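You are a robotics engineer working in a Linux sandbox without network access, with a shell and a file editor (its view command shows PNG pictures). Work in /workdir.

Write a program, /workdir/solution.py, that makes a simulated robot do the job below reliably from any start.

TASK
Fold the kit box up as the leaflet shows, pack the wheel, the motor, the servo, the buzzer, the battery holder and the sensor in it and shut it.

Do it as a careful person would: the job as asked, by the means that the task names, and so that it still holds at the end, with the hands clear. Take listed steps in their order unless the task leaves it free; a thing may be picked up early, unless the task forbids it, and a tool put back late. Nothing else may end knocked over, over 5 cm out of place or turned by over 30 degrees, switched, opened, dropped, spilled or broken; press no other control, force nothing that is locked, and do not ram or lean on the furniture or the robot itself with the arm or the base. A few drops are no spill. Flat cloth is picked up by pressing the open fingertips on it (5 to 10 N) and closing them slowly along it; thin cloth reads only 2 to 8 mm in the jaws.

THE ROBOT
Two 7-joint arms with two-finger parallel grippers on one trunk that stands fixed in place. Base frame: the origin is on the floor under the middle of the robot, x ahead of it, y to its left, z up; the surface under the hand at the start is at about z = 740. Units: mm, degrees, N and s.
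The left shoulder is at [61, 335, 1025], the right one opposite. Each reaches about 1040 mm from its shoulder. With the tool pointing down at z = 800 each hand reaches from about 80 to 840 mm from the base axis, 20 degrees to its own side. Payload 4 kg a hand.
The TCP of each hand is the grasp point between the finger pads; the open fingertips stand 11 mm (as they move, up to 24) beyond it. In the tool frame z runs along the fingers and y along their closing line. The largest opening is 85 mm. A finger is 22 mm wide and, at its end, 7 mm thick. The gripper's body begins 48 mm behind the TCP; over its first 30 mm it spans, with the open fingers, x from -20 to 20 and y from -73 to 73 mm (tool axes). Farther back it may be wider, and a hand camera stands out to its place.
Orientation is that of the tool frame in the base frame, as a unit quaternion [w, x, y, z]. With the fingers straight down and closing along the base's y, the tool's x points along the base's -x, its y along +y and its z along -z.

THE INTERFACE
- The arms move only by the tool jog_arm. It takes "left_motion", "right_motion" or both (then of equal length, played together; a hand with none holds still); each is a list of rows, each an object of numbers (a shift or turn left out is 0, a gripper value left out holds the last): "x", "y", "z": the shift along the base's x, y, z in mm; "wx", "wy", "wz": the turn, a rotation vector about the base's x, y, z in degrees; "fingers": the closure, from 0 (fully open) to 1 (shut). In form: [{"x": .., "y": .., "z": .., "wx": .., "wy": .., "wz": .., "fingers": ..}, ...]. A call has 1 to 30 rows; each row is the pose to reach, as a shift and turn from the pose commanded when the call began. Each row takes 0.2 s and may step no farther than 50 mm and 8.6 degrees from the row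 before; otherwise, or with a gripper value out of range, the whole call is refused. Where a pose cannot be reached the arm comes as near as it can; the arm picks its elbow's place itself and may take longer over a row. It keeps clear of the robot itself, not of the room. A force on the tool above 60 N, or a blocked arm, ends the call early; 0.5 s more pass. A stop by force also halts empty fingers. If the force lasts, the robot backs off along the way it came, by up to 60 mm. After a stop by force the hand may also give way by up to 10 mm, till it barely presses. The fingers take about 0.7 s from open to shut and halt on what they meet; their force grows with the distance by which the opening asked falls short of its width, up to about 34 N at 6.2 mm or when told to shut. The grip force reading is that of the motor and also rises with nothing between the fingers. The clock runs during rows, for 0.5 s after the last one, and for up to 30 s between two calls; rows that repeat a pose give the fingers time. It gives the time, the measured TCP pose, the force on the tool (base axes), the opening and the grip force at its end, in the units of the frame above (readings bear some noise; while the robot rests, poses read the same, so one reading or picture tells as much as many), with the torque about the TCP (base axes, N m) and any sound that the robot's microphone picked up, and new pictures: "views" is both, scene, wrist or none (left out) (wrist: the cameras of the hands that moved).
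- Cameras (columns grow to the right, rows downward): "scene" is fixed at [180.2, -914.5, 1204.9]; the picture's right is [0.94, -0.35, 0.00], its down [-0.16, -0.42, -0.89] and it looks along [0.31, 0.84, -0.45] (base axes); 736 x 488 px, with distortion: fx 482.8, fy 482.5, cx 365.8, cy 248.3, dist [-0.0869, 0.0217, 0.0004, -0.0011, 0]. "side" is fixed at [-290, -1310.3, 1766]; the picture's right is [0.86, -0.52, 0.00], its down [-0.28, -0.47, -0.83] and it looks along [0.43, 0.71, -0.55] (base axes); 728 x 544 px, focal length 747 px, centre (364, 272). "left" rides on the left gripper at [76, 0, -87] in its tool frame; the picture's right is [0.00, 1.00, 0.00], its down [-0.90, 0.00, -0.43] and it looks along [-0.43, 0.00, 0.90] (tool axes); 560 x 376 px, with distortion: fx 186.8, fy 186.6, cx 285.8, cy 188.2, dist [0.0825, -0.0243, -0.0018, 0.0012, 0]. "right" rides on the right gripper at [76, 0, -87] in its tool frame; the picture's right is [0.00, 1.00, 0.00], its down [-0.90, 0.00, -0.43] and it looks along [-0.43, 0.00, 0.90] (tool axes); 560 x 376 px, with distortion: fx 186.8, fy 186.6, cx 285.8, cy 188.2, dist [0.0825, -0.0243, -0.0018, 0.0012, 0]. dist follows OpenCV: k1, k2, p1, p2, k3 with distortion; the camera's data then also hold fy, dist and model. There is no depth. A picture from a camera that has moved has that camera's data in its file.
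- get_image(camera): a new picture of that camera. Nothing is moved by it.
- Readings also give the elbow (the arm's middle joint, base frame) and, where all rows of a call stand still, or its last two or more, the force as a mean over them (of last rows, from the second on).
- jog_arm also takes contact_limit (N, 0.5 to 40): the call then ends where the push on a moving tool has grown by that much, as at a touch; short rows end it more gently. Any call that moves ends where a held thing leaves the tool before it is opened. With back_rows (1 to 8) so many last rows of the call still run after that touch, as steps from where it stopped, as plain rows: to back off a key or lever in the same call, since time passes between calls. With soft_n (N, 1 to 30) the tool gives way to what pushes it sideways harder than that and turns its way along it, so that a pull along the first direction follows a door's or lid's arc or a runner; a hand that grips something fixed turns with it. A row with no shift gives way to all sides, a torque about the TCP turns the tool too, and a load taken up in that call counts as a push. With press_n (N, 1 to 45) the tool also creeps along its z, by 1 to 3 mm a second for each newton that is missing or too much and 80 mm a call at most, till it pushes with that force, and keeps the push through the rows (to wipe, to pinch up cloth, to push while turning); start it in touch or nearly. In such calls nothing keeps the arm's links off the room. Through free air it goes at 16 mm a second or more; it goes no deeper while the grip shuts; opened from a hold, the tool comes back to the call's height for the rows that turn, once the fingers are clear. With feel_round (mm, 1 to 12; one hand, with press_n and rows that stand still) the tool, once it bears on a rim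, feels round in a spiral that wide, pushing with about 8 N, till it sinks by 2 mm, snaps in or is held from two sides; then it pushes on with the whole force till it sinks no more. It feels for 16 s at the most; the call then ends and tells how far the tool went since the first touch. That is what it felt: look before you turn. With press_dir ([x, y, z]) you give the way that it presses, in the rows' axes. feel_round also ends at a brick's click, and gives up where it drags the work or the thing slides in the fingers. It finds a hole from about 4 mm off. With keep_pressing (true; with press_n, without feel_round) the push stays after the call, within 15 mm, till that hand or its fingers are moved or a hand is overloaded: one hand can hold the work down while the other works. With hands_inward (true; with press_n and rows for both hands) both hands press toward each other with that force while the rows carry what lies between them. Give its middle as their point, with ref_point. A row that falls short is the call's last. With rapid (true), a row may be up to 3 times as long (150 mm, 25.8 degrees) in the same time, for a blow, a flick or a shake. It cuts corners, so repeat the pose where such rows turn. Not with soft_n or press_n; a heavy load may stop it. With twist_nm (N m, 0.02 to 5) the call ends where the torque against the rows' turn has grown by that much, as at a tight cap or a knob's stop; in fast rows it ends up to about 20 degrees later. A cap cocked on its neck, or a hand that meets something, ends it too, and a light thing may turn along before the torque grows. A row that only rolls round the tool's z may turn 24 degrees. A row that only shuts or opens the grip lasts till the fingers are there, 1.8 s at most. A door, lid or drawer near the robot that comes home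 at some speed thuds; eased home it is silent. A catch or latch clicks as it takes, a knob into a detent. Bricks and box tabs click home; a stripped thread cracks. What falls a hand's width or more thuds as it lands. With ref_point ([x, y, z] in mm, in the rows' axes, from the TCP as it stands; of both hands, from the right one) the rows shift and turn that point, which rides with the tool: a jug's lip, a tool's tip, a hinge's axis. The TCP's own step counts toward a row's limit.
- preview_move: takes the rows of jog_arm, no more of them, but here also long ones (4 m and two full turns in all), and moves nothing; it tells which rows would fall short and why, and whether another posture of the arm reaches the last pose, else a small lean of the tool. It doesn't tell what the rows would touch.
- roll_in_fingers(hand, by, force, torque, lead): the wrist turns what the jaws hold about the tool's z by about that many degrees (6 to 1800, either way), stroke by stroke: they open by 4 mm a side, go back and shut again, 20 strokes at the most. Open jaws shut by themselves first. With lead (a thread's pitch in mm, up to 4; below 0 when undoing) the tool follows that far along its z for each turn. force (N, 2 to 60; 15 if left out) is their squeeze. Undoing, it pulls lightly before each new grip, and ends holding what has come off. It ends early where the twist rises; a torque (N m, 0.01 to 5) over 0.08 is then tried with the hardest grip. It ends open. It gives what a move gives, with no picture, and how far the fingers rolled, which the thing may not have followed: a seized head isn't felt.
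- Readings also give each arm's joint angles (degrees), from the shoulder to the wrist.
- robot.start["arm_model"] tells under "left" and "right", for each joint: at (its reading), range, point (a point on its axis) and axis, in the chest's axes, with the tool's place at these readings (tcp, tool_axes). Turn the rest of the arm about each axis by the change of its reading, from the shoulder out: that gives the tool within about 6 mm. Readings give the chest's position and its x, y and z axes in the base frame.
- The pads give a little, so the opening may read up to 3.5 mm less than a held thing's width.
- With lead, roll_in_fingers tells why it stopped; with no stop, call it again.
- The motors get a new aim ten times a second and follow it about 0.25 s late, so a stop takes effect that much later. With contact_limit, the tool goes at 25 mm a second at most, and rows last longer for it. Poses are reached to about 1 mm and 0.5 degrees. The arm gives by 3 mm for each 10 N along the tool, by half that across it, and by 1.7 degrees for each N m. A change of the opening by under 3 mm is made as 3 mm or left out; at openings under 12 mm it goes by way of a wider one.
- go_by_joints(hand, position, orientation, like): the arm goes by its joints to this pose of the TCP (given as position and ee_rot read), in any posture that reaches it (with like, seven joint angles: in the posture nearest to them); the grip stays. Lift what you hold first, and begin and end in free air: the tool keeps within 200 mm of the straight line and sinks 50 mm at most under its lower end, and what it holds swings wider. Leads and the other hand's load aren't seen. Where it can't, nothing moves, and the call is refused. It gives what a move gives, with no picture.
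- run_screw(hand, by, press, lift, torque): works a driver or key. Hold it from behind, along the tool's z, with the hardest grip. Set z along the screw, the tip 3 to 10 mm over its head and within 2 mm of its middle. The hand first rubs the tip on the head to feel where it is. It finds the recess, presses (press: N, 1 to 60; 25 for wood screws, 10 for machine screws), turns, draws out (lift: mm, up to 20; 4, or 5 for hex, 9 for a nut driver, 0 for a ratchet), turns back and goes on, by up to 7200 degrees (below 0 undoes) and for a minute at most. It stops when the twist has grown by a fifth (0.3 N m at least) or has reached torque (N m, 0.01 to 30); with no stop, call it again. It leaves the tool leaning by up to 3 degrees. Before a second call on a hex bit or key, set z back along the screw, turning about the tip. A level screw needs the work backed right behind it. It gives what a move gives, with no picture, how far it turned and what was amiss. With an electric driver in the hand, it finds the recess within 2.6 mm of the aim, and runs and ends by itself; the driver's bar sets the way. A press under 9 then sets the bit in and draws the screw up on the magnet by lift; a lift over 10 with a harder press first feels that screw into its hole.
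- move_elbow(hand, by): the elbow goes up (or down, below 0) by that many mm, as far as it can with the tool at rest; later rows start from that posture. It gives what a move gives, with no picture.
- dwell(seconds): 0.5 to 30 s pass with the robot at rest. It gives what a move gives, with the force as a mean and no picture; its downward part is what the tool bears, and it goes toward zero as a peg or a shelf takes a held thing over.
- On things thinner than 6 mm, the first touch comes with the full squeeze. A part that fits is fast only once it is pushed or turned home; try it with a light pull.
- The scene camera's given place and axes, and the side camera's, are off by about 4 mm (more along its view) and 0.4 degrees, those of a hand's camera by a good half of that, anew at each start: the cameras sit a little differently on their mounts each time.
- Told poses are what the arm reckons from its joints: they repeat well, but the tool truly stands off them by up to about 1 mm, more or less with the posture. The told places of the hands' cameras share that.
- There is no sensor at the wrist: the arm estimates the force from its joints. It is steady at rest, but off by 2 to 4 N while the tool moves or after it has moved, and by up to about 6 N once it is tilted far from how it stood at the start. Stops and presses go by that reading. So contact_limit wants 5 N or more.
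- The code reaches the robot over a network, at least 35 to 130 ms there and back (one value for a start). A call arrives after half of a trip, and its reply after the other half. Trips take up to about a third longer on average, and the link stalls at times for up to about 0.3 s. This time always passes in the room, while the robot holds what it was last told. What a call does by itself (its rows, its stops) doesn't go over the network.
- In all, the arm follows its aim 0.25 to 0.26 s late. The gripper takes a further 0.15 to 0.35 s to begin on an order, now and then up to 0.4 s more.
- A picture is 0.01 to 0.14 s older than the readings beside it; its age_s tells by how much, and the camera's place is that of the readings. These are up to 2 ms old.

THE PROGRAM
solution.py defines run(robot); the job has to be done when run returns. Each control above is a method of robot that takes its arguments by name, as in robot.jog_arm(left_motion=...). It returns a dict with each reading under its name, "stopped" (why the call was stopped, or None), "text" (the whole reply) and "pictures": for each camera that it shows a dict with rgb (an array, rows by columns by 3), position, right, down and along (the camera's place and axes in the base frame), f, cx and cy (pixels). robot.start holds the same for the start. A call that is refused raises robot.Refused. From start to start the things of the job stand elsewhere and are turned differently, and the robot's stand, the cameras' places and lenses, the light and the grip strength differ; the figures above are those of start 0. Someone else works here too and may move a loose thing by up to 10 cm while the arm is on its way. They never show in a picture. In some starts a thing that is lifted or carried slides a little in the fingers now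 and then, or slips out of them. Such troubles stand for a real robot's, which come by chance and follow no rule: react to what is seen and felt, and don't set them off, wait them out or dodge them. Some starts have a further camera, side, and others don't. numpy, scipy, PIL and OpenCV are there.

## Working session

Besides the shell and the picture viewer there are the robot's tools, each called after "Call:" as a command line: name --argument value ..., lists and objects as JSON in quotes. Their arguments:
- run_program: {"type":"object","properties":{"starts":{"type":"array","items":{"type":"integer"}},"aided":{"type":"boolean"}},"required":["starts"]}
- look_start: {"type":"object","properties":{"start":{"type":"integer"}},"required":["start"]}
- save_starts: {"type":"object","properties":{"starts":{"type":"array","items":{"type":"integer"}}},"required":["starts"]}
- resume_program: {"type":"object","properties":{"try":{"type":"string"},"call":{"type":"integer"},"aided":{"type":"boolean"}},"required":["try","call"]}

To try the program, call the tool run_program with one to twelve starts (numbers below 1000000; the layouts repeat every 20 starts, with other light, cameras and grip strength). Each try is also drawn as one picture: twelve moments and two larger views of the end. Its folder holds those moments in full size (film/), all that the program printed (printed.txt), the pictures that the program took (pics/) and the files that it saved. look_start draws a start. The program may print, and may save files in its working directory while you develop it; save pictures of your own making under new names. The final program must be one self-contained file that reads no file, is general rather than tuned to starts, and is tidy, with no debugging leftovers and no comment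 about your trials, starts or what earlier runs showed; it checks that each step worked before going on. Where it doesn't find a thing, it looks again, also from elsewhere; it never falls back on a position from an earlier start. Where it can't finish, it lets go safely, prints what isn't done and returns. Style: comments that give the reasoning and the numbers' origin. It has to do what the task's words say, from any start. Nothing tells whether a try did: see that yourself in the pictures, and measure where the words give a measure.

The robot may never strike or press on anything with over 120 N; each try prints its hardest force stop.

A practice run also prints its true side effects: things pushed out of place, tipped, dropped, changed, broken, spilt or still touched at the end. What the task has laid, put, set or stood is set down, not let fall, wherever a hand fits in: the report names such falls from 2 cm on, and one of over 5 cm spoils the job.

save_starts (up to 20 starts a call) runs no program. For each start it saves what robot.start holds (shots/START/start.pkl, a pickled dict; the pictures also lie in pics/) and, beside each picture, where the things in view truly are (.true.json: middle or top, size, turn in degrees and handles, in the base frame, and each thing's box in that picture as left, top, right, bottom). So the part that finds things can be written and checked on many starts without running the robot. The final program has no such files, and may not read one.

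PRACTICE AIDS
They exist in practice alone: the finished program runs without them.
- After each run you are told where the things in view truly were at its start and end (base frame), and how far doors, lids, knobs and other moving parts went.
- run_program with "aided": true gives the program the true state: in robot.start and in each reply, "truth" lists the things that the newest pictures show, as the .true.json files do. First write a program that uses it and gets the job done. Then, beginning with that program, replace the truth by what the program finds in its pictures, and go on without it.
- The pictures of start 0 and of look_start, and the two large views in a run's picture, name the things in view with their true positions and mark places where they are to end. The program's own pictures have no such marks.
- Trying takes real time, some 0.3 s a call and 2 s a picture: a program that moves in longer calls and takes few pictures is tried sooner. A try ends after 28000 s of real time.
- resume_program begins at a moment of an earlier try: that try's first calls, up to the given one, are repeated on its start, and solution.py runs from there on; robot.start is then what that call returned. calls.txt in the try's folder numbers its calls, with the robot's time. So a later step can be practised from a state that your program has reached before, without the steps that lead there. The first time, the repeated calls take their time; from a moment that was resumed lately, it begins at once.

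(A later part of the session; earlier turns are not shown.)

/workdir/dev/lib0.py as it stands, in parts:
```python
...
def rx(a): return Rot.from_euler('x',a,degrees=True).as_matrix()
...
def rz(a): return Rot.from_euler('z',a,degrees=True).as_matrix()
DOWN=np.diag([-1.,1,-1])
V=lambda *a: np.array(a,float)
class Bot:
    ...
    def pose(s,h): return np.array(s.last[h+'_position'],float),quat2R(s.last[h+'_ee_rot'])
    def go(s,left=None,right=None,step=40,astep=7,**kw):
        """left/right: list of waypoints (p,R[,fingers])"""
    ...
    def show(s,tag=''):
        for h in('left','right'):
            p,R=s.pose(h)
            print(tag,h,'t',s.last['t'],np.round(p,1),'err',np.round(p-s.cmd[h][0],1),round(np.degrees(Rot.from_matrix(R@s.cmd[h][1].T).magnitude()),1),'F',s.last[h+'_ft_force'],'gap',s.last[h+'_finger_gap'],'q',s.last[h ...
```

View /workdir/v/a.png

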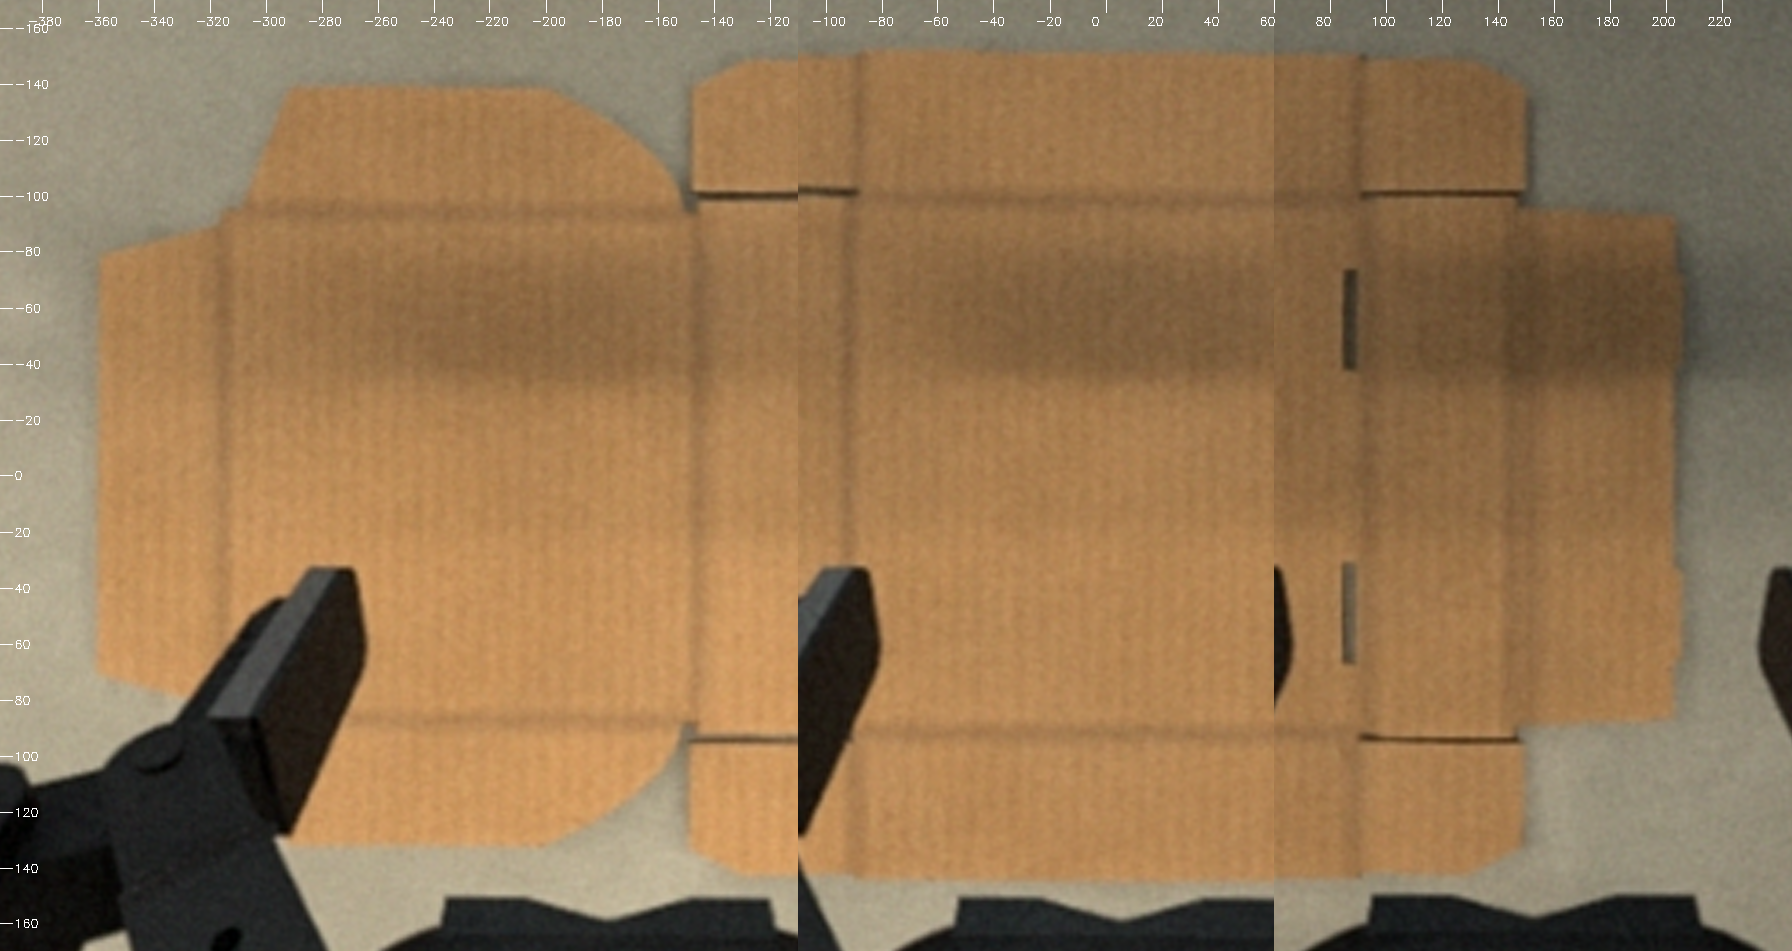

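View /workdir/v/b.png

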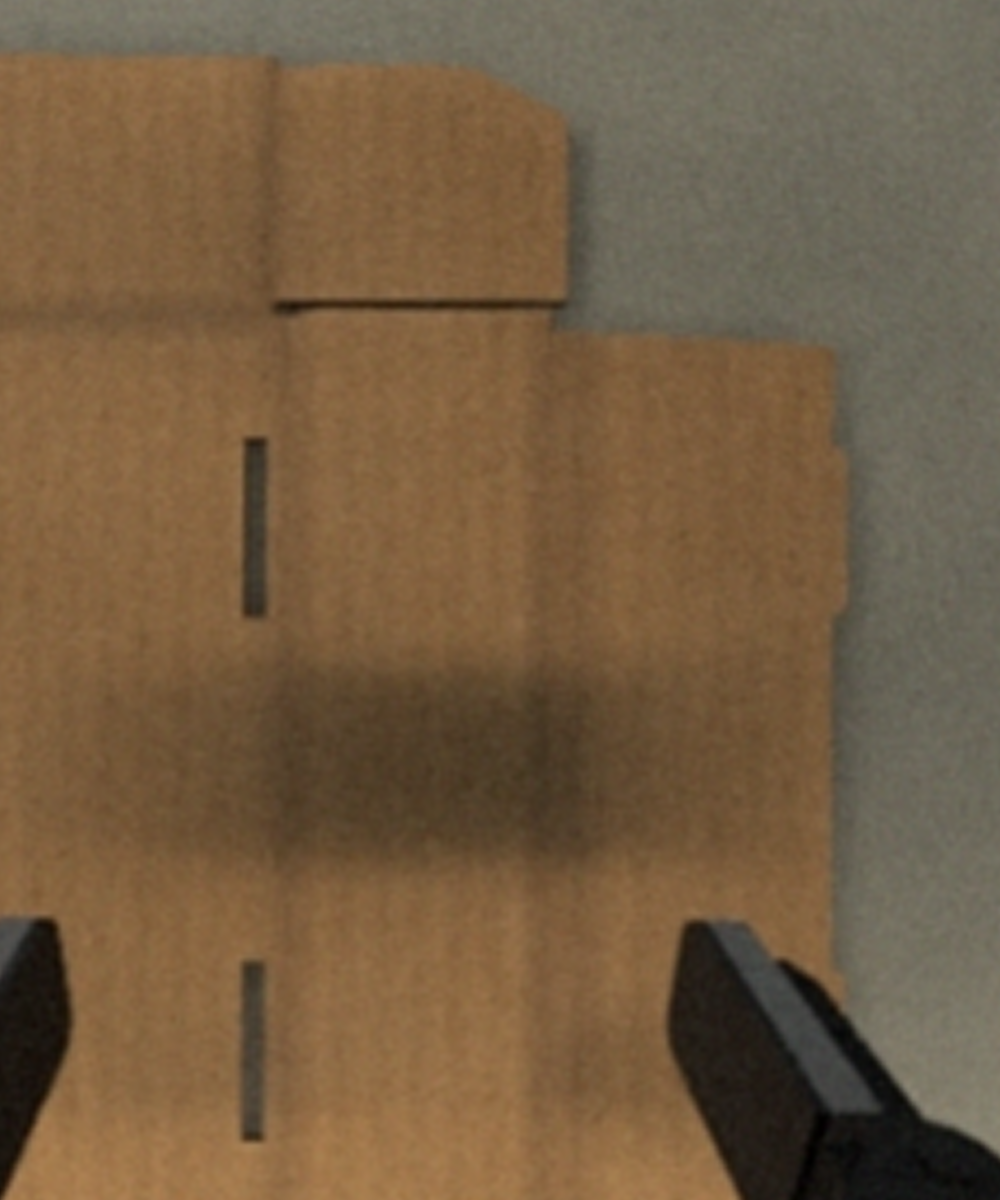

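```bash
cd /workdir; cat >> dev/lib0.py <<'E'

SH={'left side':'LS','right side':'RS','left front ear':'LF','right front ear':'RF','left back ear':'LB','right back ear':'RB','front wall':'FW','wall top':'WT','inner wall':'IW','back wall':'BW','lid':'LID','left lid wing':'LW','right lid wing':'RW','lid flap':'FL'}
def things(r):
    t=r.get('truth') or []
    if isinstance(t,dict): t=t.get('things',t)
    return {x['name']:x for x in t}
def ang(r):
    T=things(r); s=' '.join(f"{SH[k[8:]]}={v['now']:.0f}" for k,v in T.items() if k[8:] in SH)
    if 'kit box' in T: s+=f" box {T['kit box']['centre']} {T['kit box']['yaw']} tilt {T['kit box']['tilt']}"
    return s
E
cat > dev/e2.py <<'E'
def run(robot):
    b=Bot(robot)
    T=things(robot.start); c=V(*T['kit box']['centre']); c[2]=740; B=rz(T['kit box']['yaw']-180)
    W=lambda x,y,z: c+B@V(x,y,z)
    def tip(p,R,d=24.2): return p-R@V(0,0,d)
    RL=B@rx(-20)@rz(-90)@DOWN; RR=B@DOWN
    b.go(left=[(tip(W(30,60,150),RL),RL,1)],right=[(tip(W(-165,-20,150),RR),RR,1)]); b.show()
    b.go(left=[(tip(W(30,60,15),RL),RL,1)],right=[(tip(W(-165,-20,10),RR),RR,1)]); b.show()
    b.go(left=[(tip(W(30,60,-5),RL),RL,1)],step=2,contact_limit=8); b.show(); print(b.last['text'][:400])
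    b.go(left=[(b.cmd['left'][0]-V(0,0,4),RL)]); b.show()
    b.go(right=[(tip(W(-165,-20,-5),RR),RR,1)],step=1,contact_limit=5); b.show()
    z0=b.pose('right')[0][2]; F=b.last['right_ft_force'][2]
    print('z0',z0-24.2,F)
    z=z0-24.2-740+0.3*F+0.6
    b.go(right=[(tip(W(-165,-20,z),RR),RR,1)]); b.show()
    b.go(right=[(tip(W(-148.5-11+2,-20,z),RR),RR,1)],step=2,views='scene'); b.show(); print(ang(b.last))
    for a in [5,10,20,40,60,80]:
        r=np.radians(a)
        b.go(right=[(tip(W(-96-51*np.cos(r)-11,-20,z+50*np.sin(r)*(1-a/300)),RR),RR,1)],step=4,views='scene' if a in(10,60) else 'none'); print(a,b.last['right_ft_force'],b.last['left_ft_force'],ang(b.last))
    for x in [-97,-130,-85,-130,-70,-130,-60,-130]:
        b.go(right=[(tip(W(x-11,-20,30 if x<-65 else 25),RR),RR,1)],step=6,views='scene'); print(x,b.last['right_ft_force'],b.last['left_ft_force'],ang(b.last))
    for i in range(3):
        robot.dwell(seconds=5); print(ang(robot.get_image(camera='scene')))
E
./mk dev/lib0.py dev/e2.py
```

```text
(no output)
```

Call:
run_program --starts '[0]' --aided true

```text
start 0: the program ran to its end; ended at 56 s after 27 calls; force stops 0; side effects: kit box is still touched; picture: runs/003_start0/film.png
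truly, at the start (base frame, mm): kit box middle [449.0, -160.0, 741.0], turned 172.0 degrees; wheel middle [654.0, 232.0, 758.0], turned -114.0 degrees; kit box inside top [449.0, -162.0, 743.0], turned 172.0 degrees; motor middle [569.0, 266.0, 760.0], turned -22.0 degrees; servo middle [537.0, 194.0, 759.0], turned -27.0 degrees; buzzer middle [620.0, 155.0, 758.0], turned -29.0 degrees; battery holder middle [481.0, 305.0, 758.0], turned -26.0 degrees; sensor middle [449.0, 231.0, 758.0], turned -21.0 degrees; kit box right front ear middle [343.0, -28.0, 741.0], turned to -0.0 degrees (shut 90.0, open 0.0); kit box front wall middle [465.0, -43.0, 741.0], turned to -0.0 degrees (shut 90.0, open 0.0); kit box wall top middle [469.0, -14.0, 741.0], turned to -0.0 degrees (shut 90.0, open 0.0); goods board middle [545.0, 233.0, 744.0], turned -114.0 degrees; kit box right side middle [327.0, -144.0, 741.0], turned to 0.0 degrees (shut 90.0, open 0.0); kit box inner wall middle [473.0, 16.0, 741.0], turned to -0.0 degrees (shut 90.0, open 0.0); kit box left front ear middle [586.0, -60.0, 741.0], turned to -0.0 degrees (shut 90.0, open 0.0); kit box right back ear middle [311.0, -261.0, 741.0], turned to 0.0 degrees (shut 90.0, open 0.0)
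truly, at the end (base frame, mm): kit box middle [452.0, -162.0, 741.0], turned 172.0 degrees; wheel middle [654.0, 232.0, 758.0], turned -114.0 degrees; kit box inside top [452.0, -163.0, 743.0], turned 172.0 degrees; motor middle [569.0, 266.0, 760.0], turned -22.0 degrees; servo middle [537.0, 194.0, 759.0], turned -27.0 degrees; buzzer middle [620.0, 155.0, 758.0], turned -29.0 degrees; battery holder middle [481.0, 305.0, 758.0], turned -26.0 degrees; sensor middle [449.0, 231.0, 758.0], turned -21.0 degrees; kit box right side middle [330.0, -145.0, 741.0], turned to 0.0 degrees (shut 90.0, open 0.0); kit box front wall middle [468.0, -44.0, 741.0], turned to 0.0 degrees (shut 90.0, open 0.0); kit box wall top middle [472.0, -15.0, 741.0], turned to -0.0 degrees (shut 90.0, open 0.0); kit box left front ear middle [590.0, -62.0, 742.0], turned to 0.0 degrees (shut 90.0, open 0.0); kit box right back ear middle [314.0, -261.0, 742.0], turned to 0.0 degrees (shut 90.0, open 0.0); kit box inner wall middle [476.0, 14.0, 741.0], turned to 0.0 degrees (shut 90.0, open 0.0); kit box left side middle [574.0, -179.0, 741.0], turned to 0.0 degrees (shut 90.0, open 0.0); kit box right front ear middle [346.0, -28.0, 741.0], turned to 0.0 degrees (shut 90.0, open 0.0)
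truly, parts that move: kit box right front ear turns from 90 (shut) to 0 (open) degrees: -0 at the start, -0 to -0 on the way, 0 at the end; kit box front wall turns from 90 (shut) to 0 (open) degrees: -0 at the start, -0 to -0 on the way, 0 at the end; kit box wall top turns from 90 (shut) to 0 (open) degrees: -0 at the start, -0 to -0 on the way, -0 at the end; kit box right side turns from 90 (shut) to 0 (open) degrees: 0 at the start, 0 to 0 on the way, 0 at the end; kit box inner wall turns from 90 (shut) to 0 (open) degrees: -0 at the start, -0 to -0 on the way, 0 at the end; kit box left front ear turns from 90 (shut) to 0 (open) degrees: -0 at the start, -0 to -0 on the way, 0 at the end; kit box right back ear turns from 90 (shut) to 0 (open) degrees: 0 at the start, 0 to 0 on the way, 0 at the end; kit box left side turns from 90 (shut) to 0 (open) degrees: 0 at the start, 0 to 0 on the way, 0 at the end
 3.9] 0.5 F [0.9, 0.9, 1.8] gap 0.0 q [32.9, 51.9, -5.6, 84.2, -21.8, 36.6, -101.6]
 right t 11.9 [ 282.6 -156.9  764.1] err [-0.2 -0.1 -0.3] 0.4 F [-0.8, -1.2, -1.2] gap 0.0 q [35.3, 32.0, -3.2, 136.9, 9.2, 11.4, 125.2]
 left t 13.3 [489.1 -97.1 769. ] err [ 0.6 -0.8  3.9] 0.5 F [1.0, 0.8, 1.9] gap 0.0 q [32.9, 51.9, -5.6, 84.1, -21.8, 36.6, -101.6]
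 right t 13.3 [ 290.8 -157.9  764.1] err [ 0.6 -0.  -0.3] 0.3 F [-0.8, 1.3, -0.8] gap 0.0 q [33.8, 32.3, -3.6, 135.9, 9.4, 12.2, 125.7]
RS=-0 FW=0 WT=-0 RB=0 LF=0 IW=-0 LS=0 RF=0 box [452.0, -162.0, 742.0] 172.0 tilt 0
5 [-0.7, 0.6, -1.6] [1.0, 0.5, 1.7] RS=-0 FW=0 WT=-0 RB=0 LF=0 IW=-0 LS=0 RF=0 box [452.0, -162.0, 742.0] 172.0 tilt 0
10 [-0.6, 0.1, -1.1] [0.8, 0.7, 1.9] RS=-0 FW=0 WT=-0 RB=0 LF=0 IW=-0 LS=0 RF=0 box [452.0, -162.0, 741.0] 172.0 tilt 0
20 [-0.1, 1.0, -2.6] [0.8, 0.7, 1.8] RS=-0 FW=0 WT=-0 LF=0 RB=0 IW=-0 LS=0 RF=0 box [452.0, -162.0, 741.0] 172.0 tilt 0
40 [-1.0, -0.6, -0.4] [0.7, 0.7, 1.8] RS=-0 FW=0 WT=-0 LF=0 RB=0 IW=-0 LS=0 RF=0 box [452.0, -162.0, 741.0] 172.0 tilt 0
60 [0.6, 0.1, -1.5] [0.8, 0.8, 1.6] RS=-0 FW=0 WT=-0 LF=0 RB=0 IW=-0 LS=0 RF=0 box [452.0, -162.0, 741.0] 172.0 tilt 0
80 [0.0, -0.8, -1.3] [0.9, 0.8, 1.6] RS=-0 FW=0 WT=-0 LF=0 RB=0 IW=-0 LS=0 RF=0 box [452.0, -162.0, 741.0] 172.0 tilt 0
-97 [-1.2, 0.4, -0.4] [0.9, 0.7, 1.6] RS=-0 FW=0 WT=-0 LF=0 RB=0 IW=-0 LS=0 RF=0 box [452.0, -162.0, 741.0] 172.0 tilt 0
-130 [1.4, 0.0, -2.7] [0.9, 0.8, 1.7] RS=-0 FW=0 WT=-0 LF=0 RB=0 IW=-0 LS=0 RF=0 box [452.0, -162.0, 741.0] 172.0 tilt 0
-85 [-0.3, 0.8, -0.8] [0.9, 0.8, 1.9] RS=-0 FW=0 WT=-0 LF=0 RB=0 IW=-0 LS=0 RF=0 box [452.0, -162.0, 741.0] 172.0 tilt 0
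-130 [1.1, 1.4, -0.7] [1.0, 0.6, 1.8] RS=0 FW=0 WT=-0 LF=0 RB=0 IW=-0 LS=0 RF=0 box [452.0, -162.0, 741.0] 172.0 tilt 0
-70 [-1.7, 0.8, -2.7] [0.8, 1.0, 2.1] FW=0 RS=0 WT=-0 LF=0 IW=-0 RB=0 LS=0 BW=0 box [452.0, -162.0, 741.0] 172.0 tilt 0
-130 [0.9, -0.3, -0.5] [0.9, 0.7, 1.8] RS=0 FW=0 WT=-0 LF=0 RB=0 IW=-0 LS=0 RF=0 box [452.0, -162.0, 741.0] 172.0 tilt 0
-60 [-1.1, -1.0, -1.3] [0.8, 0.9, 1.7] FW=0 RS=0 WT=-0 LF=0 IW=-0 RB=0 LS=0 BW=0 box [452.0, -162.0, 741.0] 172.0 tilt 0
-130 [1.5, -0.3, 0.3] [0.7, 0.8, 1.7] RS=0 FW=0 WT=-0 LF=0 RB=0 IW=-0 LS=0 RF=0 box [452.0, -162.0, 741.0] 172.0 tilt 0
RS=0 FW=0 WT=-0 LF=0 RB=0 IW=-0 LS=0 RF=0 box [452.0, -162.0, 741.0] 172.0 tilt 0
RS=0 FW=0 WT=-0 LF=0 RB=0 IW=0 LS=0 RF=0 box [452.0, -162.0, 741.0] 172.0 tilt 0
RS=0 FW=0 WT=-0 LF=0 RB=0 IW=0 LS=0 RF=0 box [452.0, -162.0, 741.0] 172.0 tilt 0
```

```bash
cd /workdir; head -42 runs/003_start0/printed.txt | cut -c1-200
```

```text
 left t 3.6 [488.2 -96.6 911.8] err [-0.  -0.  -0.9] 0.4 F [0.3, -0.8, 1.2] gap 0.0 q [34.4, 40.0, -2.6, 77.4, -19.6, 54.8, -107.6]
 right t 3.6 [ 282.5 -156.8  914.3] err [-0.3  0.   0.1] 0.2 F [-0.2, 0.1, -0.2] gap 0.0 q [30.9, 7.9, -7.7, 126.1, 1.6, 46.2, 132.6]
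 left t 5.0 [488.4 -96.9 778. ] err [ 0.2 -0.3  0.3] 0.4 F [0.9, -0.6, 2.2] gap 0.0 q [32.2, 51.1, -6.3, 84.1, -21.7, 37.6, -101.2]
 right t 5.0 [ 283.2 -157.   773.8] err [ 0.4 -0.2 -0.4] 0.4 F [0.4, 0.1, -1.8] gap 0.0 q [34.7, 30.2, -3.9, 136.4, 8.7, 13.9, 125.8]
STOP stopped in row 8 (left hand): the force on the tool changed by as much as was asked; the commanded pose now lies on the row's line, as far along as the tool got
 left t 7.2 [488.5 -96.3 769.1] err [0. 0. 0.] 0.0 F [0.4, 1.0, 2.5] gap 0.0 q [32.2, 52.0, -6.3, 84.2, -21.8, 36.7, -100.7]
 right t 7.2 [ 282.5 -157.4  774.6] err [-0.3 -0.6  0.4] 0.4 F [-0.1, 0.7, -1.5] gap 0.0 q [34.7, 30.0, -3.9, 136.6, 8.7, 13.7, 125.7]
t: 7.2
left_position: [488.5, -96.3, 769.1]
left_ee_rot: [0.113, 0.744, 0.645, -0.133]
left_ft_force: [0.4, 1.0, 2.5]
left_torque: [0.05, 0.08, -0.13]
left_finger_gap: 0.0
left_finger_force: 24.4
left_joint angles: [32.2, 52.0, -6.3, 84.2, -21.8, 36.7, -100.7]
left_elbow: [342.9, 158.0, 1284.0]
right_position: [282.5, -157.4, 774.6]
right_ee_rot: [0.0, 0.067, 0.998, -0.002]
right_ft_force: [-0.1, 
 left t 8.0 [488.9 -97.  768.8] err [ 0.4 -0.7  3.7] 0.5 F [-0.7, 4.1, 11.2] gap 0.0 q [32.9, 51.9, -5.7, 84.2, -21.8, 36.4, -101.5]
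 right t 8.0 [ 282.4 -157.4  774.6] err [-0.4 -0.6  0.4] 0.4 F [-0.1, 0.5, -1.5] gap 0.0 q [34.7, 30.0, -3.9, 136.6, 8.7, 13.7, 125.7]
STOP stopped in row 13 (right hand): the force on the tool changed by as much as was asked; the commanded pose now lies on the row's line, as far along as the tool got
 left t 11.1 [488.9 -97.  769. ] err [ 0.4 -0.7  3.9] 0.5 F [0.8, 1.1, 1.9] gap 0.0 q [32.9, 51.9, -5.6, 84.2, -21.8, 36.6, -101.6]
 right t 11.1 [ 282.5 -157.   764.1] err [0. 0. 0.] 0.0 F [-1.0, -1.2, -0.9] gap 0.0 q [35.3, 32.0, -3.2, 136.9, 9.2, 11.4, 125.2]
z0 739.9 -0.9
 left t 11.9 [488.9 -97.  769. ] err [ 0.4 -0.7  3.9] 0.5 F [0.9, 0.9, 1.8] gap 0.0 q [32.9, 51.9, -5.6, 84.2, -21.8, 36.6, -101.6]
 right t 11.9 [ 282.6 -156.9  764.1] err [-0.2 -0.1 -0.3] 0.4 F [-0.8, -1.2, -1.2] gap 0.0 q [35.3, 32.0, -3.2, 136.9, 9.2, 11.4, 125.2]
 left t 13.3 [489.1 -97.1 769. ] err [ 0.6 -0.8  3.9] 0.5 F [1.0, 0.8, 1.9] gap 0.0 q [32.9, 51.9, -5.6, 84.1, -21.8, 36.6, -101.6]
 right t 13.3 [ 290.8 -157.9  764.1] err [ 0.6 -0.  -0.3] 0.3 F [-0.8, 1.3, -0.8] gap 0.0 q [33.8, 32.3, -3.6, 135.9, 9.4, 12.2, 125.7]
RS=-0 FW=0 WT=-0 RB=0 LF=0 IW=-0 LS=0 RF=0 box [452.0, -162.0, 742.0] 172.0 tilt 0
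5 [-0.7, 0.6, -1.6] [1.0, 0.5, 1.7] RS=-0 FW=0 WT=-0 RB=0 LF=0 IW=-0 LS=0 RF=0 box [452.0, -162.0, 742.0] 172.0 tilt 0
10 [-0.6, 0.1, -1.1] [0.8, 0.7, 1.9] RS=-0 FW=0 WT=-0 RB=0 LF=0 IW=-0 LS=0 RF=0 box [452.0, -162.0, 741.0] 172.0 tilt 0
20 [-0.1, 1.0, -2.6] [0.8, 0.7, 1.8] RS=-0 FW=0 WT=-0 LF=0 RB=0 IW=-0 LS=0 RF=0 box [452.0, -162.0, 741.0] 172.0 tilt 0
40 [-1.0, -0.6, -0.4] [0.7, 0.7, 1.8] RS=-0 FW=0 WT=-0 LF=0 RB=0 IW=-0 LS=0 RF=0 box [452.0, -162.0, 741.0] 172.0 tilt 0
60 [0.6, 0.1, -1.5] [0.8, 0.8, 1.6] RS=-0 FW=0 WT=-0 LF=0 RB=0 IW=-0 LS=0 RF=0 box [452.0, -162.0, 741.0] 172.0 tilt 0
80 [0.0, -0.8, -1.3] [0.9, 0.8, 1.6] RS=-0 FW=0 WT=-0 LF=0 RB=0 IW=-0 LS=0 RF=0 box [452.0, -162.0, 741.0] 172.0 tilt 0
-97 [-1.2, 0.4, -0.4] [0.9, 0.7, 1.6] RS=-0 FW=0 WT=-0 LF=0 RB=0 IW=-0 LS=0 RF=0 box [452.0, -162.0, 741.0] 172.0 tilt 0
-130 [1.4, 0.0, -2.7] [0.9, 0.8, 1.7] RS=-0 FW=0 WT=-0 LF=0 RB=0 IW=-0 LS=0 RF=0 box [452.0, -162.0, 741.0] 172.0 tilt 0
-85 [-0.3, 0.8, -0.8] [0.9, 0.8, 1.9] RS=-0 FW=0 WT=-0 LF=0 RB=0 IW=-0 LS=0 RF=0 box [452.0, -162.0, 741.0] 172.0 tilt 0
-130 [1.1, 1.4, -0.7] [1.0, 0.6, 1.8] RS=0 FW=0 WT=-0 LF=0 RB=0 IW=-0 LS=0 RF=0 box [452.0, -162.0, 741.0] 172.0 tilt 0
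-70 [-1.7, 0.8, -2.7] [0.8, 1.0, 2.1] FW=0 RS=0 WT=-0 LF=0 IW=-0 RB=0 LS=0 BW=0 box [452.0, -162.0, 741.0] 172.0 tilt 0
-130 [0.9, -0.3, -0.5] [0.9, 0.7, 1.8] RS=0 FW=0 WT=-0 LF=0 RB=0 IW=-0 LS=0 RF=0 box [452.0, -162.0, 741.0] 172.0 tilt 0
```

View /workdir/runs/003_start0/film.png

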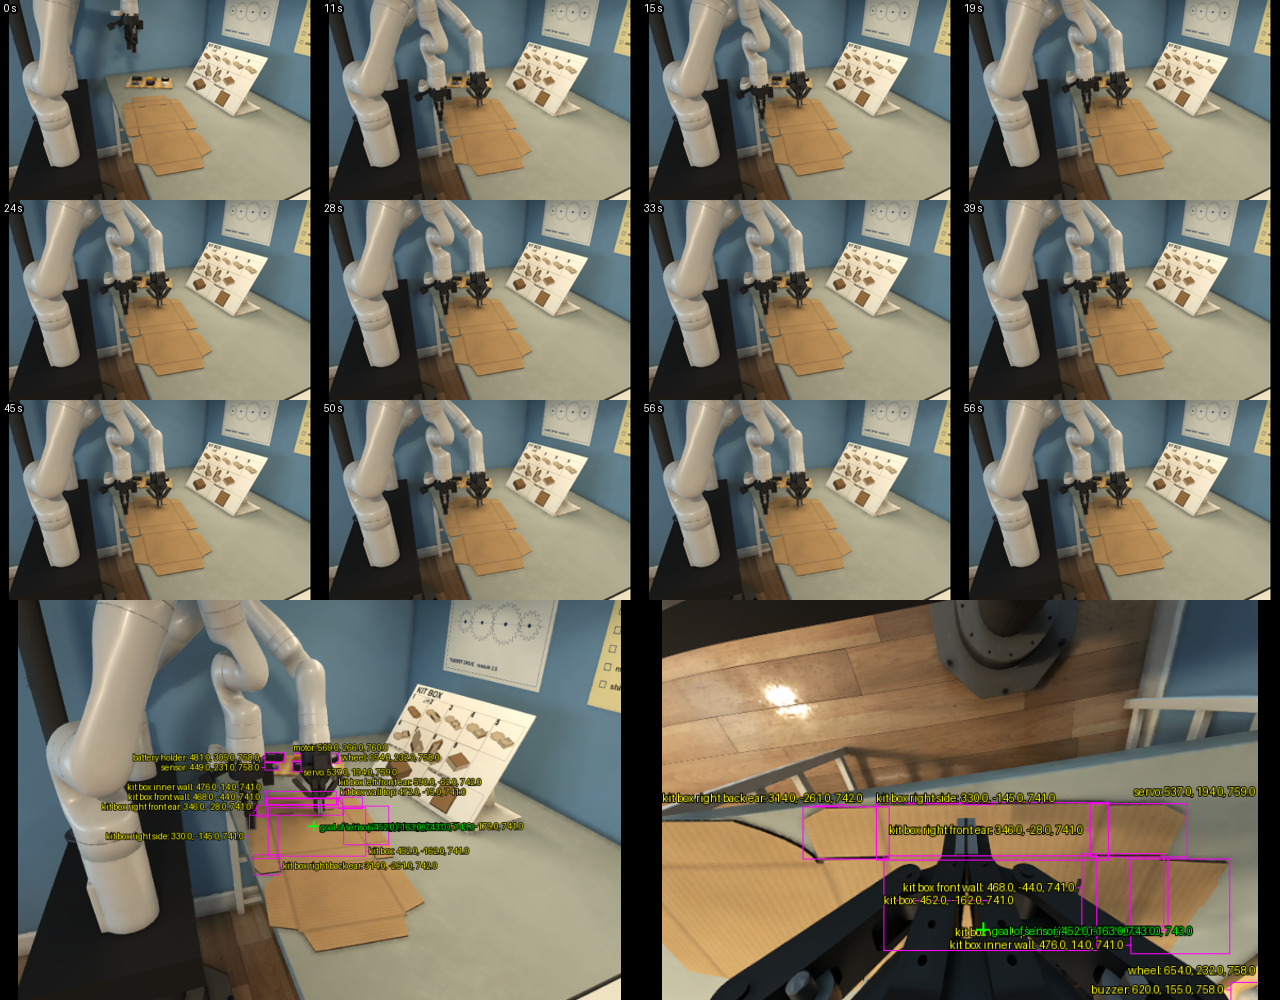

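```bash
cd /workdir; cat >> dev/lib0.py <<'E'
def tip(p,R,d=24.2): return p-R@V(0,0,d)
def st(b,tag=''):
    r=b.last; o=f"{tag} t={r['t']}"
    for h in('left','right'):
        p,R=b.pose(h); o+=f" {h[0].upper()} e{np.round(p-b.cmd[h][0],1).tolist()} F{r[h+'_ft_force']} g{r[h+'_finger_gap']}"
    print(o.replace(', ',','),ang(r).replace('.0','').replace(', ',','), ('SOUND '+str(r.get('sound'))) if r.get('sound') else '')
E
cat > dev/e2.py <<'E'
def run(robot):
    b=Bot(robot)
    T=things(robot.start); c=V(*T['kit box']['centre']); c[2]=740; B=rz(T['kit box']['yaw']-180)
    W=lambda x,y,z: c+B@V(x,y,z)
    RL=B@rx(-20)@rz(-90)@DOWN; RR=B@DOWN
    b.go(left=[(tip(W(30,60,150),RL),RL,1)],right=[(tip(W(-165,-20,150),RR),RR,1)])
    b.go(left=[(tip(W(30,60,10),RL),RL,1)],right=[(tip(W(-165,-20,10),RR),RR,1)])
    b.go(left=[(b.cmd['left'][0],RL)]*5,press_n=20,keep_pressing=True,press_dir=[0,0,-1]); st(b,'press'); print(b.last['text'][-300:])
    z=0.5
    b.go(right=[(tip(W(-165,-20,z),RR),RR,1)]); st(b)
    b.go(right=[(tip(W(-148.5-11+2,-20,z),RR),RR,1)],step=2,views='scene'); st(b)
    for a in [5,10,20,40,60,80]:
        r=np.radians(a)
        b.go(right=[(tip(W(-96-51*np.cos(r)-11,-20,z+50*np.sin(r)*(1-a/300)),RR),RR,1)],step=4); st(b,a)
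    for x in [-97,-130,-85,-130,-70,-130,-60,-130]:
        b.go(right=[(tip(W(x-11,-20,30 if x<-65 else 25),RR),RR,1)],step=6); st(b,x)
    for i in range(2):
        b.last=robot.dwell(seconds=5); st(b)
E
./mk dev/lib0.py dev/e2.py
```

```text
(no output)
```

Call:
run_program --starts '[0]' --aided true

```text
start 0: the program ran to its end; ended at 48 s after 21 calls; force stops 0; side effects: kit box is still touched; picture: runs/004_start0/film.png
truly, at the start (base frame, mm): kit box middle [449.0, -160.0, 741.0], turned 172.0 degrees; wheel middle [654.0, 232.0, 758.0], turned -114.0 degrees; kit box inside top [449.0, -162.0, 743.0], turned 172.0 degrees; motor middle [569.0, 266.0, 760.0], turned -22.0 degrees; servo middle [537.0, 194.0, 759.0], turned -27.0 degrees; buzzer middle [620.0, 155.0, 758.0], turned -29.0 degrees; battery holder middle [481.0, 305.0, 758.0], turned -26.0 degrees; sensor middle [449.0, 231.0, 758.0], turned -21.0 degrees; kit box right front ear middle [343.0, -28.0, 741.0], turned to -0.0 degrees (shut 90.0, open 0.0); kit box front wall middle [465.0, -43.0, 741.0], turned to -0.0 degrees (shut 90.0, open 0.0); kit box wall top middle [469.0, -14.0, 741.0], turned to -0.0 degrees (shut 90.0, open 0.0); goods board middle [545.0, 233.0, 744.0], turned -114.0 degrees; kit box right side middle [327.0, -144.0, 741.0], turned to 0.0 degrees (shut 90.0, open 0.0); kit box inner wall middle [473.0, 16.0, 741.0], turned to -0.0 degrees (shut 90.0, open 0.0); kit box left front ear middle [586.0, -60.0, 741.0], turned to -0.0 degrees (shut 90.0, open 0.0); kit box right back ear middle [311.0, -261.0, 741.0], turned to 0.0 degrees (shut 90.0, open 0.0)
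truly, at the end (base frame, mm): kit box middle [451.0, -162.0, 741.0], turned 172.0 degrees; wheel middle [654.0, 232.0, 758.0], turned -114.0 degrees; kit box inside top [451.0, -164.0, 743.0], turned 172.0 degrees; motor middle [569.0, 266.0, 760.0], turned -22.0 degrees; servo middle [537.0, 194.0, 759.0], turned -27.0 degrees; buzzer middle [620.0, 155.0, 758.0], turned -29.0 degrees; battery holder middle [481.0, 305.0, 758.0], turned -26.0 degrees; sensor middle [449.0, 231.0, 758.0], turned -21.0 degrees; kit box right side middle [329.0, -146.0, 742.0], turned to 1.1 degrees (shut 90.0, open 0.0); kit box front wall middle [466.0, -45.0, 741.0], turned to 0.0 degrees (shut 90.0, open 0.0); kit box wall top middle [470.0, -15.0, 742.0], turned to -0.0 degrees (shut 90.0, open 0.0); kit box left front ear middle [588.0, -62.0, 742.0], turned to 0.0 degrees (shut 90.0, open 0.0); kit box right back ear middle [313.0, -262.0, 742.0], turned to -0.0 degrees (shut 90.0, open 0.0); kit box inner wall middle [474.0, 14.0, 742.0], turned to -0.0 degrees (shut 90.0, open 0.0); kit box left side middle [573.0, -179.0, 741.0], turned to 0.0 degrees (shut 90.0, open 0.0); kit box right front ear middle [344.0, -29.0, 742.0], turned to 0.0 degrees (shut 90.0, open 0.0)
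truly, parts that move: kit box right front ear turns from 90 (shut) to 0 (open) degrees: -0 at the start, -0 to -0 on the way, 0 at the end; kit box front wall turns from 90 (shut) to 0 (open) degrees: -0 at the start, -0 to -0 on the way, 0 at the end; kit box wall top turns from 90 (shut) to 0 (open) degrees: -0 at the start, -0 to -0 on the way, -0 at the end; kit box right side turns from 90 (shut) to 0 (open) degrees: 0 at the start, 0 to 1.1 on the way, 1.1 at the end; kit box inner wall turns from 90 (shut) to 0 (open) degrees: -0 at the start, -0 to -0 on the way, -0 at the end; kit box left front ear turns from 90 (shut) to 0 (open) degrees: -0 at the start, -0 to -0 on the way, 0 at the end; kit box right back ear turns from 90 (shut) to 0 (open) degrees: 0 at the start, 0 to 0 on the way, -0 at the end; kit box left side turns from 90 (shut) to 0 (open) degrees: 0 at the start, 0 to 0 on the way, 0 at the end
62,741] 172 tilt 0 
10 t=12.4 L e[1.4,-1.3,-4.1] F[-2.5,4.8,18.6] g0.0 R e[-0.3,-0.4,0.0] F[1.0,-0.5,-2.7] g0.0 RS=1 FW=0 WT=-0 LF=0 RB=0 IW=-0 LS=0 RF=0 box [450,-162,741] 172 tilt 0 
20 t=13.4 L e[1.4,-1.3,-4.1] F[-2.4,4.7,18.8] g0.0 R e[-0.3,0.6,-0.4] F[0.5,1.1,-1.8] g0.0 RS=1 FW=0 WT=-0 LF=0 RB=0 IW=-0 LS=0 RF=0 box [450,-162,741] 172 tilt 0 
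40 t=14.8 L e[1.4,-1.3,-4.1] F[-2.4,4.4,18.7] g0.0 R e[-0.1,-0.2,-0.2] F[-0.4,0.2,-1.4] g0.0 RS=1 FW=0 WT=-0 LF=0 RB=0 IW=-0 LS=0 RF=0 box [450,-162,741] 172 tilt 0 
60 t=16.2 L e[1.4,-1.3,-4.1] F[-2.3,4.6,18.9] g0.0 R e[-0.1,0.4,0.1] F[-0.6,0.9,-2.3] g0.0 RS=1 FW=0 WT=-0 LF=0 RB=0 IW=-0 LS=0 RF=0 box [450,-162,741] 172 tilt 0 
80 t=17.8 L e[1.5,-1.4,-4.1] F[-2.3,4.6,18.8] g0.0 R e[-0.9,0.1,0.3] F[-1.1,-0.2,-1.0] g0.0 RS=1 FW=0 WT=-0 LF=0 RB=0 IW=-0 LS=0 RF=0 box [450,-162,741] 172 tilt 0 
-97 t=18.8 L e[1.5,-1.4,-4.1] F[-2.1,4.5,18.4] g0.0 R e[-0.4,-0.1,0.5] F[0.5,0.1,-1.9] g0.0 RS=1 FW=0 WT=-0 LF=0 RB=0 IW=-0 LS=0 RF=0 box [450,-162,741] 172 tilt 0 
-130 t=20.8 L e[1.5,-1.4,-4.1] F[-2.4,5.2,20.4] g0.0 R e[-0.3,0.1,0.6] F[1.0,-1.4,-1.6] g0.0 RS=1 FW=0 WT=-0 LF=0 RB=0 IW=-0 LS=0 RF=0 box [450,-162,741] 172 tilt 0 
-85 t=23.0 L e[1.5,-1.5,-4.1] F[-2.2,5.1,20.4] g0.0 R e[0.1,0.2,-0.1] F[-0.3,-0.3,0.6] g0.0 RS=1 FW=0 WT=-0 LF=0 RB=0 IW=-0 LS=0 RF=0 box [450,-162,741] 172 tilt 0 
-130 t=25.2 L e[1.6,-1.5,-4.1] F[-2.0,4.9,20.2] g0.0 R e[-0.5,0.4,0.5] F[0.1,-0.2,-1.1] g0.0 RS=1 FW=0 WT=-0 LF=0 RB=0 IW=-0 LS=0 RF=0 box [451,-162,741] 172 tilt 0 
-70 t=27.8 L e[1.7,-1.5,-4.1] F[-2.1,4.9,20.4] g0.0 R e[-0.2,-0.4,0.0] F[0.7,1.4,-1.5] g0.0 FW=0 RS=1 WT=-0 LF=0 IW=-0 LS=0 RB=0 BW=0 box [451,-162,741] 172 tilt 0 
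-130 t=30.4 L e[1.7,-1.5,-4.1] F[-1.9,4.8,20.2] g0.0 R e[0.0,-0.1,0.5] F[0.8,0.9,-1.3] g0.0 RS=1 FW=0 WT=-0 LF=0 RB=-0 IW=-0 LS=0 RF=0 box [451,-162,741] 172 tilt 0 
-60 t=33.4 L e[1.8,-1.6,-4.1] F[-2.1,4.6,20.2] g0.0 R e[-0.7,0.2,0.3] F[-1.4,0.2,-1.3] g0.0 FW=0 RS=1 WT=-0 LF=0 IW=-0 LS=0 RB=-0 BW=0 box [451,-162,741] 172 tilt 0 
-130 t=36.4 L e[1.8,-1.7,-4.1] F[-1.9,4.7,20.1] g0.0 R e[-0.4,0.1,0.1] F[1.1,-0.7,-1.4] g0.0 RS=1 FW=0 WT=-0 LF=0 RB=-0 IW=-0 LS=0 RF=0 box [451,-162,741] 172 tilt 0 
 t=42.0 L e[1.9,-1.7,-4.1] F[-1.6,4.5,19.9] g0.0 R e[-0.3,-0.1,-0.1] F[1.2,-0.6,-1.3] g0.0 RS=1 FW=0 WT=-0 LF=0 RB=-0 IW=-0 LS=0 RF=0 box [451,-162,741] 172 tilt 0 
 t=47.5 L e[2.0,-1.8,-4.1] F[-1.8,4.1,19.9] g0.0 R e[-0.3,-0.1,-0.1] F[1.1,-0.6,-1.2] g0.0 RS=1 FW=0 WT=-0 LF=0 RB=-0 IW=-0 LS=0 RF=0 box [451,-162,741] 172 tilt 0
```

```bash
cd /workdir; head -12 runs/004_start0/printed.txt | cut -c1-220
```

```text
press t=8.1 L e[0.7,-0.3,-4.1] F[-3.6,5.9,19.6] g0.0 R e[-0.4,-0.6,0.1] F[-0.1,0.4,-1.6] g0.0 RS=0 FW=0 WT=-0 LF=0 RB=0 IW=-0 LS=0 RF=0 box [449,-161,741] 172 tilt 0 
ht_finger_force: 27.1
right_joint angles: [35.3, 30.0, -3.1, 136.7, 7.3, 13.5, 127.0]
right_elbow: [235.0, -213.2, 1389.0]
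left joints allow a turn about the tool's z of: [340.0, -100.0]
chest position: [-0.2, 0.2, 1024.6]
chest axes: [[1.0, 0.0, 0.0004], [0.0, 1.0, -0.0002], [-0.0004, 0.0002, 1.0]]
 t=8.9 L e[0.8,-0.3,-4.1] F[-3.5,5.7,19.5] g0.0 R e[-0.7,-0.1,0.3] F[-0.5,-0.9,0.0] g0.0 RS=0 FW=0 WT=-0 LF=0 RB=0 IW=-0 LS=0 RF=0 box [449,-161,741] 172 tilt 0 
 t=10.4 L e[1.1,-1.0,-4.1] F[-3.1,5.1,19.0] g0.0 R e[-1.3,-0.3,0.6] F[-3.2,-0.9,-1.5] g0.0 RS=0 FW=0 WT=-0 RB=0 LF=0 IW=-0 LS=0 RF=0 box [450,-161,741] 172 tilt 0 
5 t=11.4 L e[1.4,-1.2,-4.1] F[-2.5,4.9,19.1] g0.0 R e[-0.2,0.6,0.4] F[-0.2,-1.0,-1.4] g0.0 RS=1 FW=0 WT=-0 LF=0 RB=0 IW=-0 LS=0 RF=0 box [450,-162,741] 172 tilt 0 
10 t=12.4 L e[1.4,-1.3,-4.1] F[-2.5,4.8,18.6] g0.0 R e[-0.3,-0.4,0.0] F[1.0,-0.5,-2.7] g0.0 RS=1 FW=0 WT=-0 LF=0 RB=0 IW=-0 LS=0 RF=0 box [450,-162,741] 172 tilt 0 
20 t=13.4 L e[1.4,-1.3,-4.1] F[-2.4,4.7,18.8] g0.0 R e[-0.3,0.6,-0.4] F[0.5,1.1,-1.8] g0.0 RS=1 FW=0 WT=-0 LF=0 RB=0 IW=-0 LS=0 RF=0 box [450,-162,741] 172 tilt 0 
```

```bash
cd /workdir; cat > dev/e2.py <<'E'
def frame(r):
    T=things(r); c=V(*T['kit box']['centre']); c[2]=740; B=rz(T['kit box']['yaw']-180)
    return c,B
def run(robot):
    b=Bot(robot)
    c,B=frame(robot.start)
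    W=lambda x,y,z: c+B@V(x,y,z)
    RL=B@rx(-20)@rz(-90)@DOWN; RR=B@DOWN
    b.go(left=[(tip(W(30,20,150),RL),RL,1)],right=[(tip(W(-170,0,150),RR),RR,1)])
    b.go(left=[(tip(W(30,20,10),RL),RL,1)],right=[(tip(W(-170,0,10),RR),RR,1)])
    b.go(left=[(b.cmd['left'][0],RL)]*5,press_n=35,keep_pressing=True,press_dir=[0,0,-1]); st(b,'press')
    z=0
    for pre in (3,5,8):
        c,B=frame(b.last); RR=B@DOWN
        b.go(right=[(tip(W(-170,0,10),RR),RR,1),(tip(W(-170,0,z),RR),RR,1)]); st(b)
        b.go(right=[(tip(W(-148.5-11+pre,0,z),RR),RR,1)],step=2); st(b,f'pre{pre}')
        for a in [3,6,10,20,40]:
            r=np.radians(a)
            b.go(right=[(tip(W(-96-(52.5-pre)*np.cos(r)-11,0,z+50*np.sin(r)*(1-a/300)),RR),RR,1)],step=3); st(b,a)
            if a==10 and things(b.last)['kit box right side']['now']<4: break
        else: break
    for x in [-120,-105,-135,-96,-135,-85,-135,-70,-135,-60,-135]:
        b.go(right=[(tip(W(x-11,0,30 if x<-65 else 25),RR),RR,1)],step=10); st(b,x)
    for i in range(2):
        b.last=robot.dwell(seconds=5); st(b)
E
sed -i "s/ang(r).replace/ang(r,keys).replace/; s/def st(b,tag='')/def st(b,tag='',keys=None)/; s/def ang(r):/def ang(r,keys=None):/; s/if k\[8:\] in SH)/if k[8:] in SH and abs(v['now'])>=.5)/" dev/lib0.py
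./mk dev/lib0.py dev/e2.py
```

```text
(no output)
```

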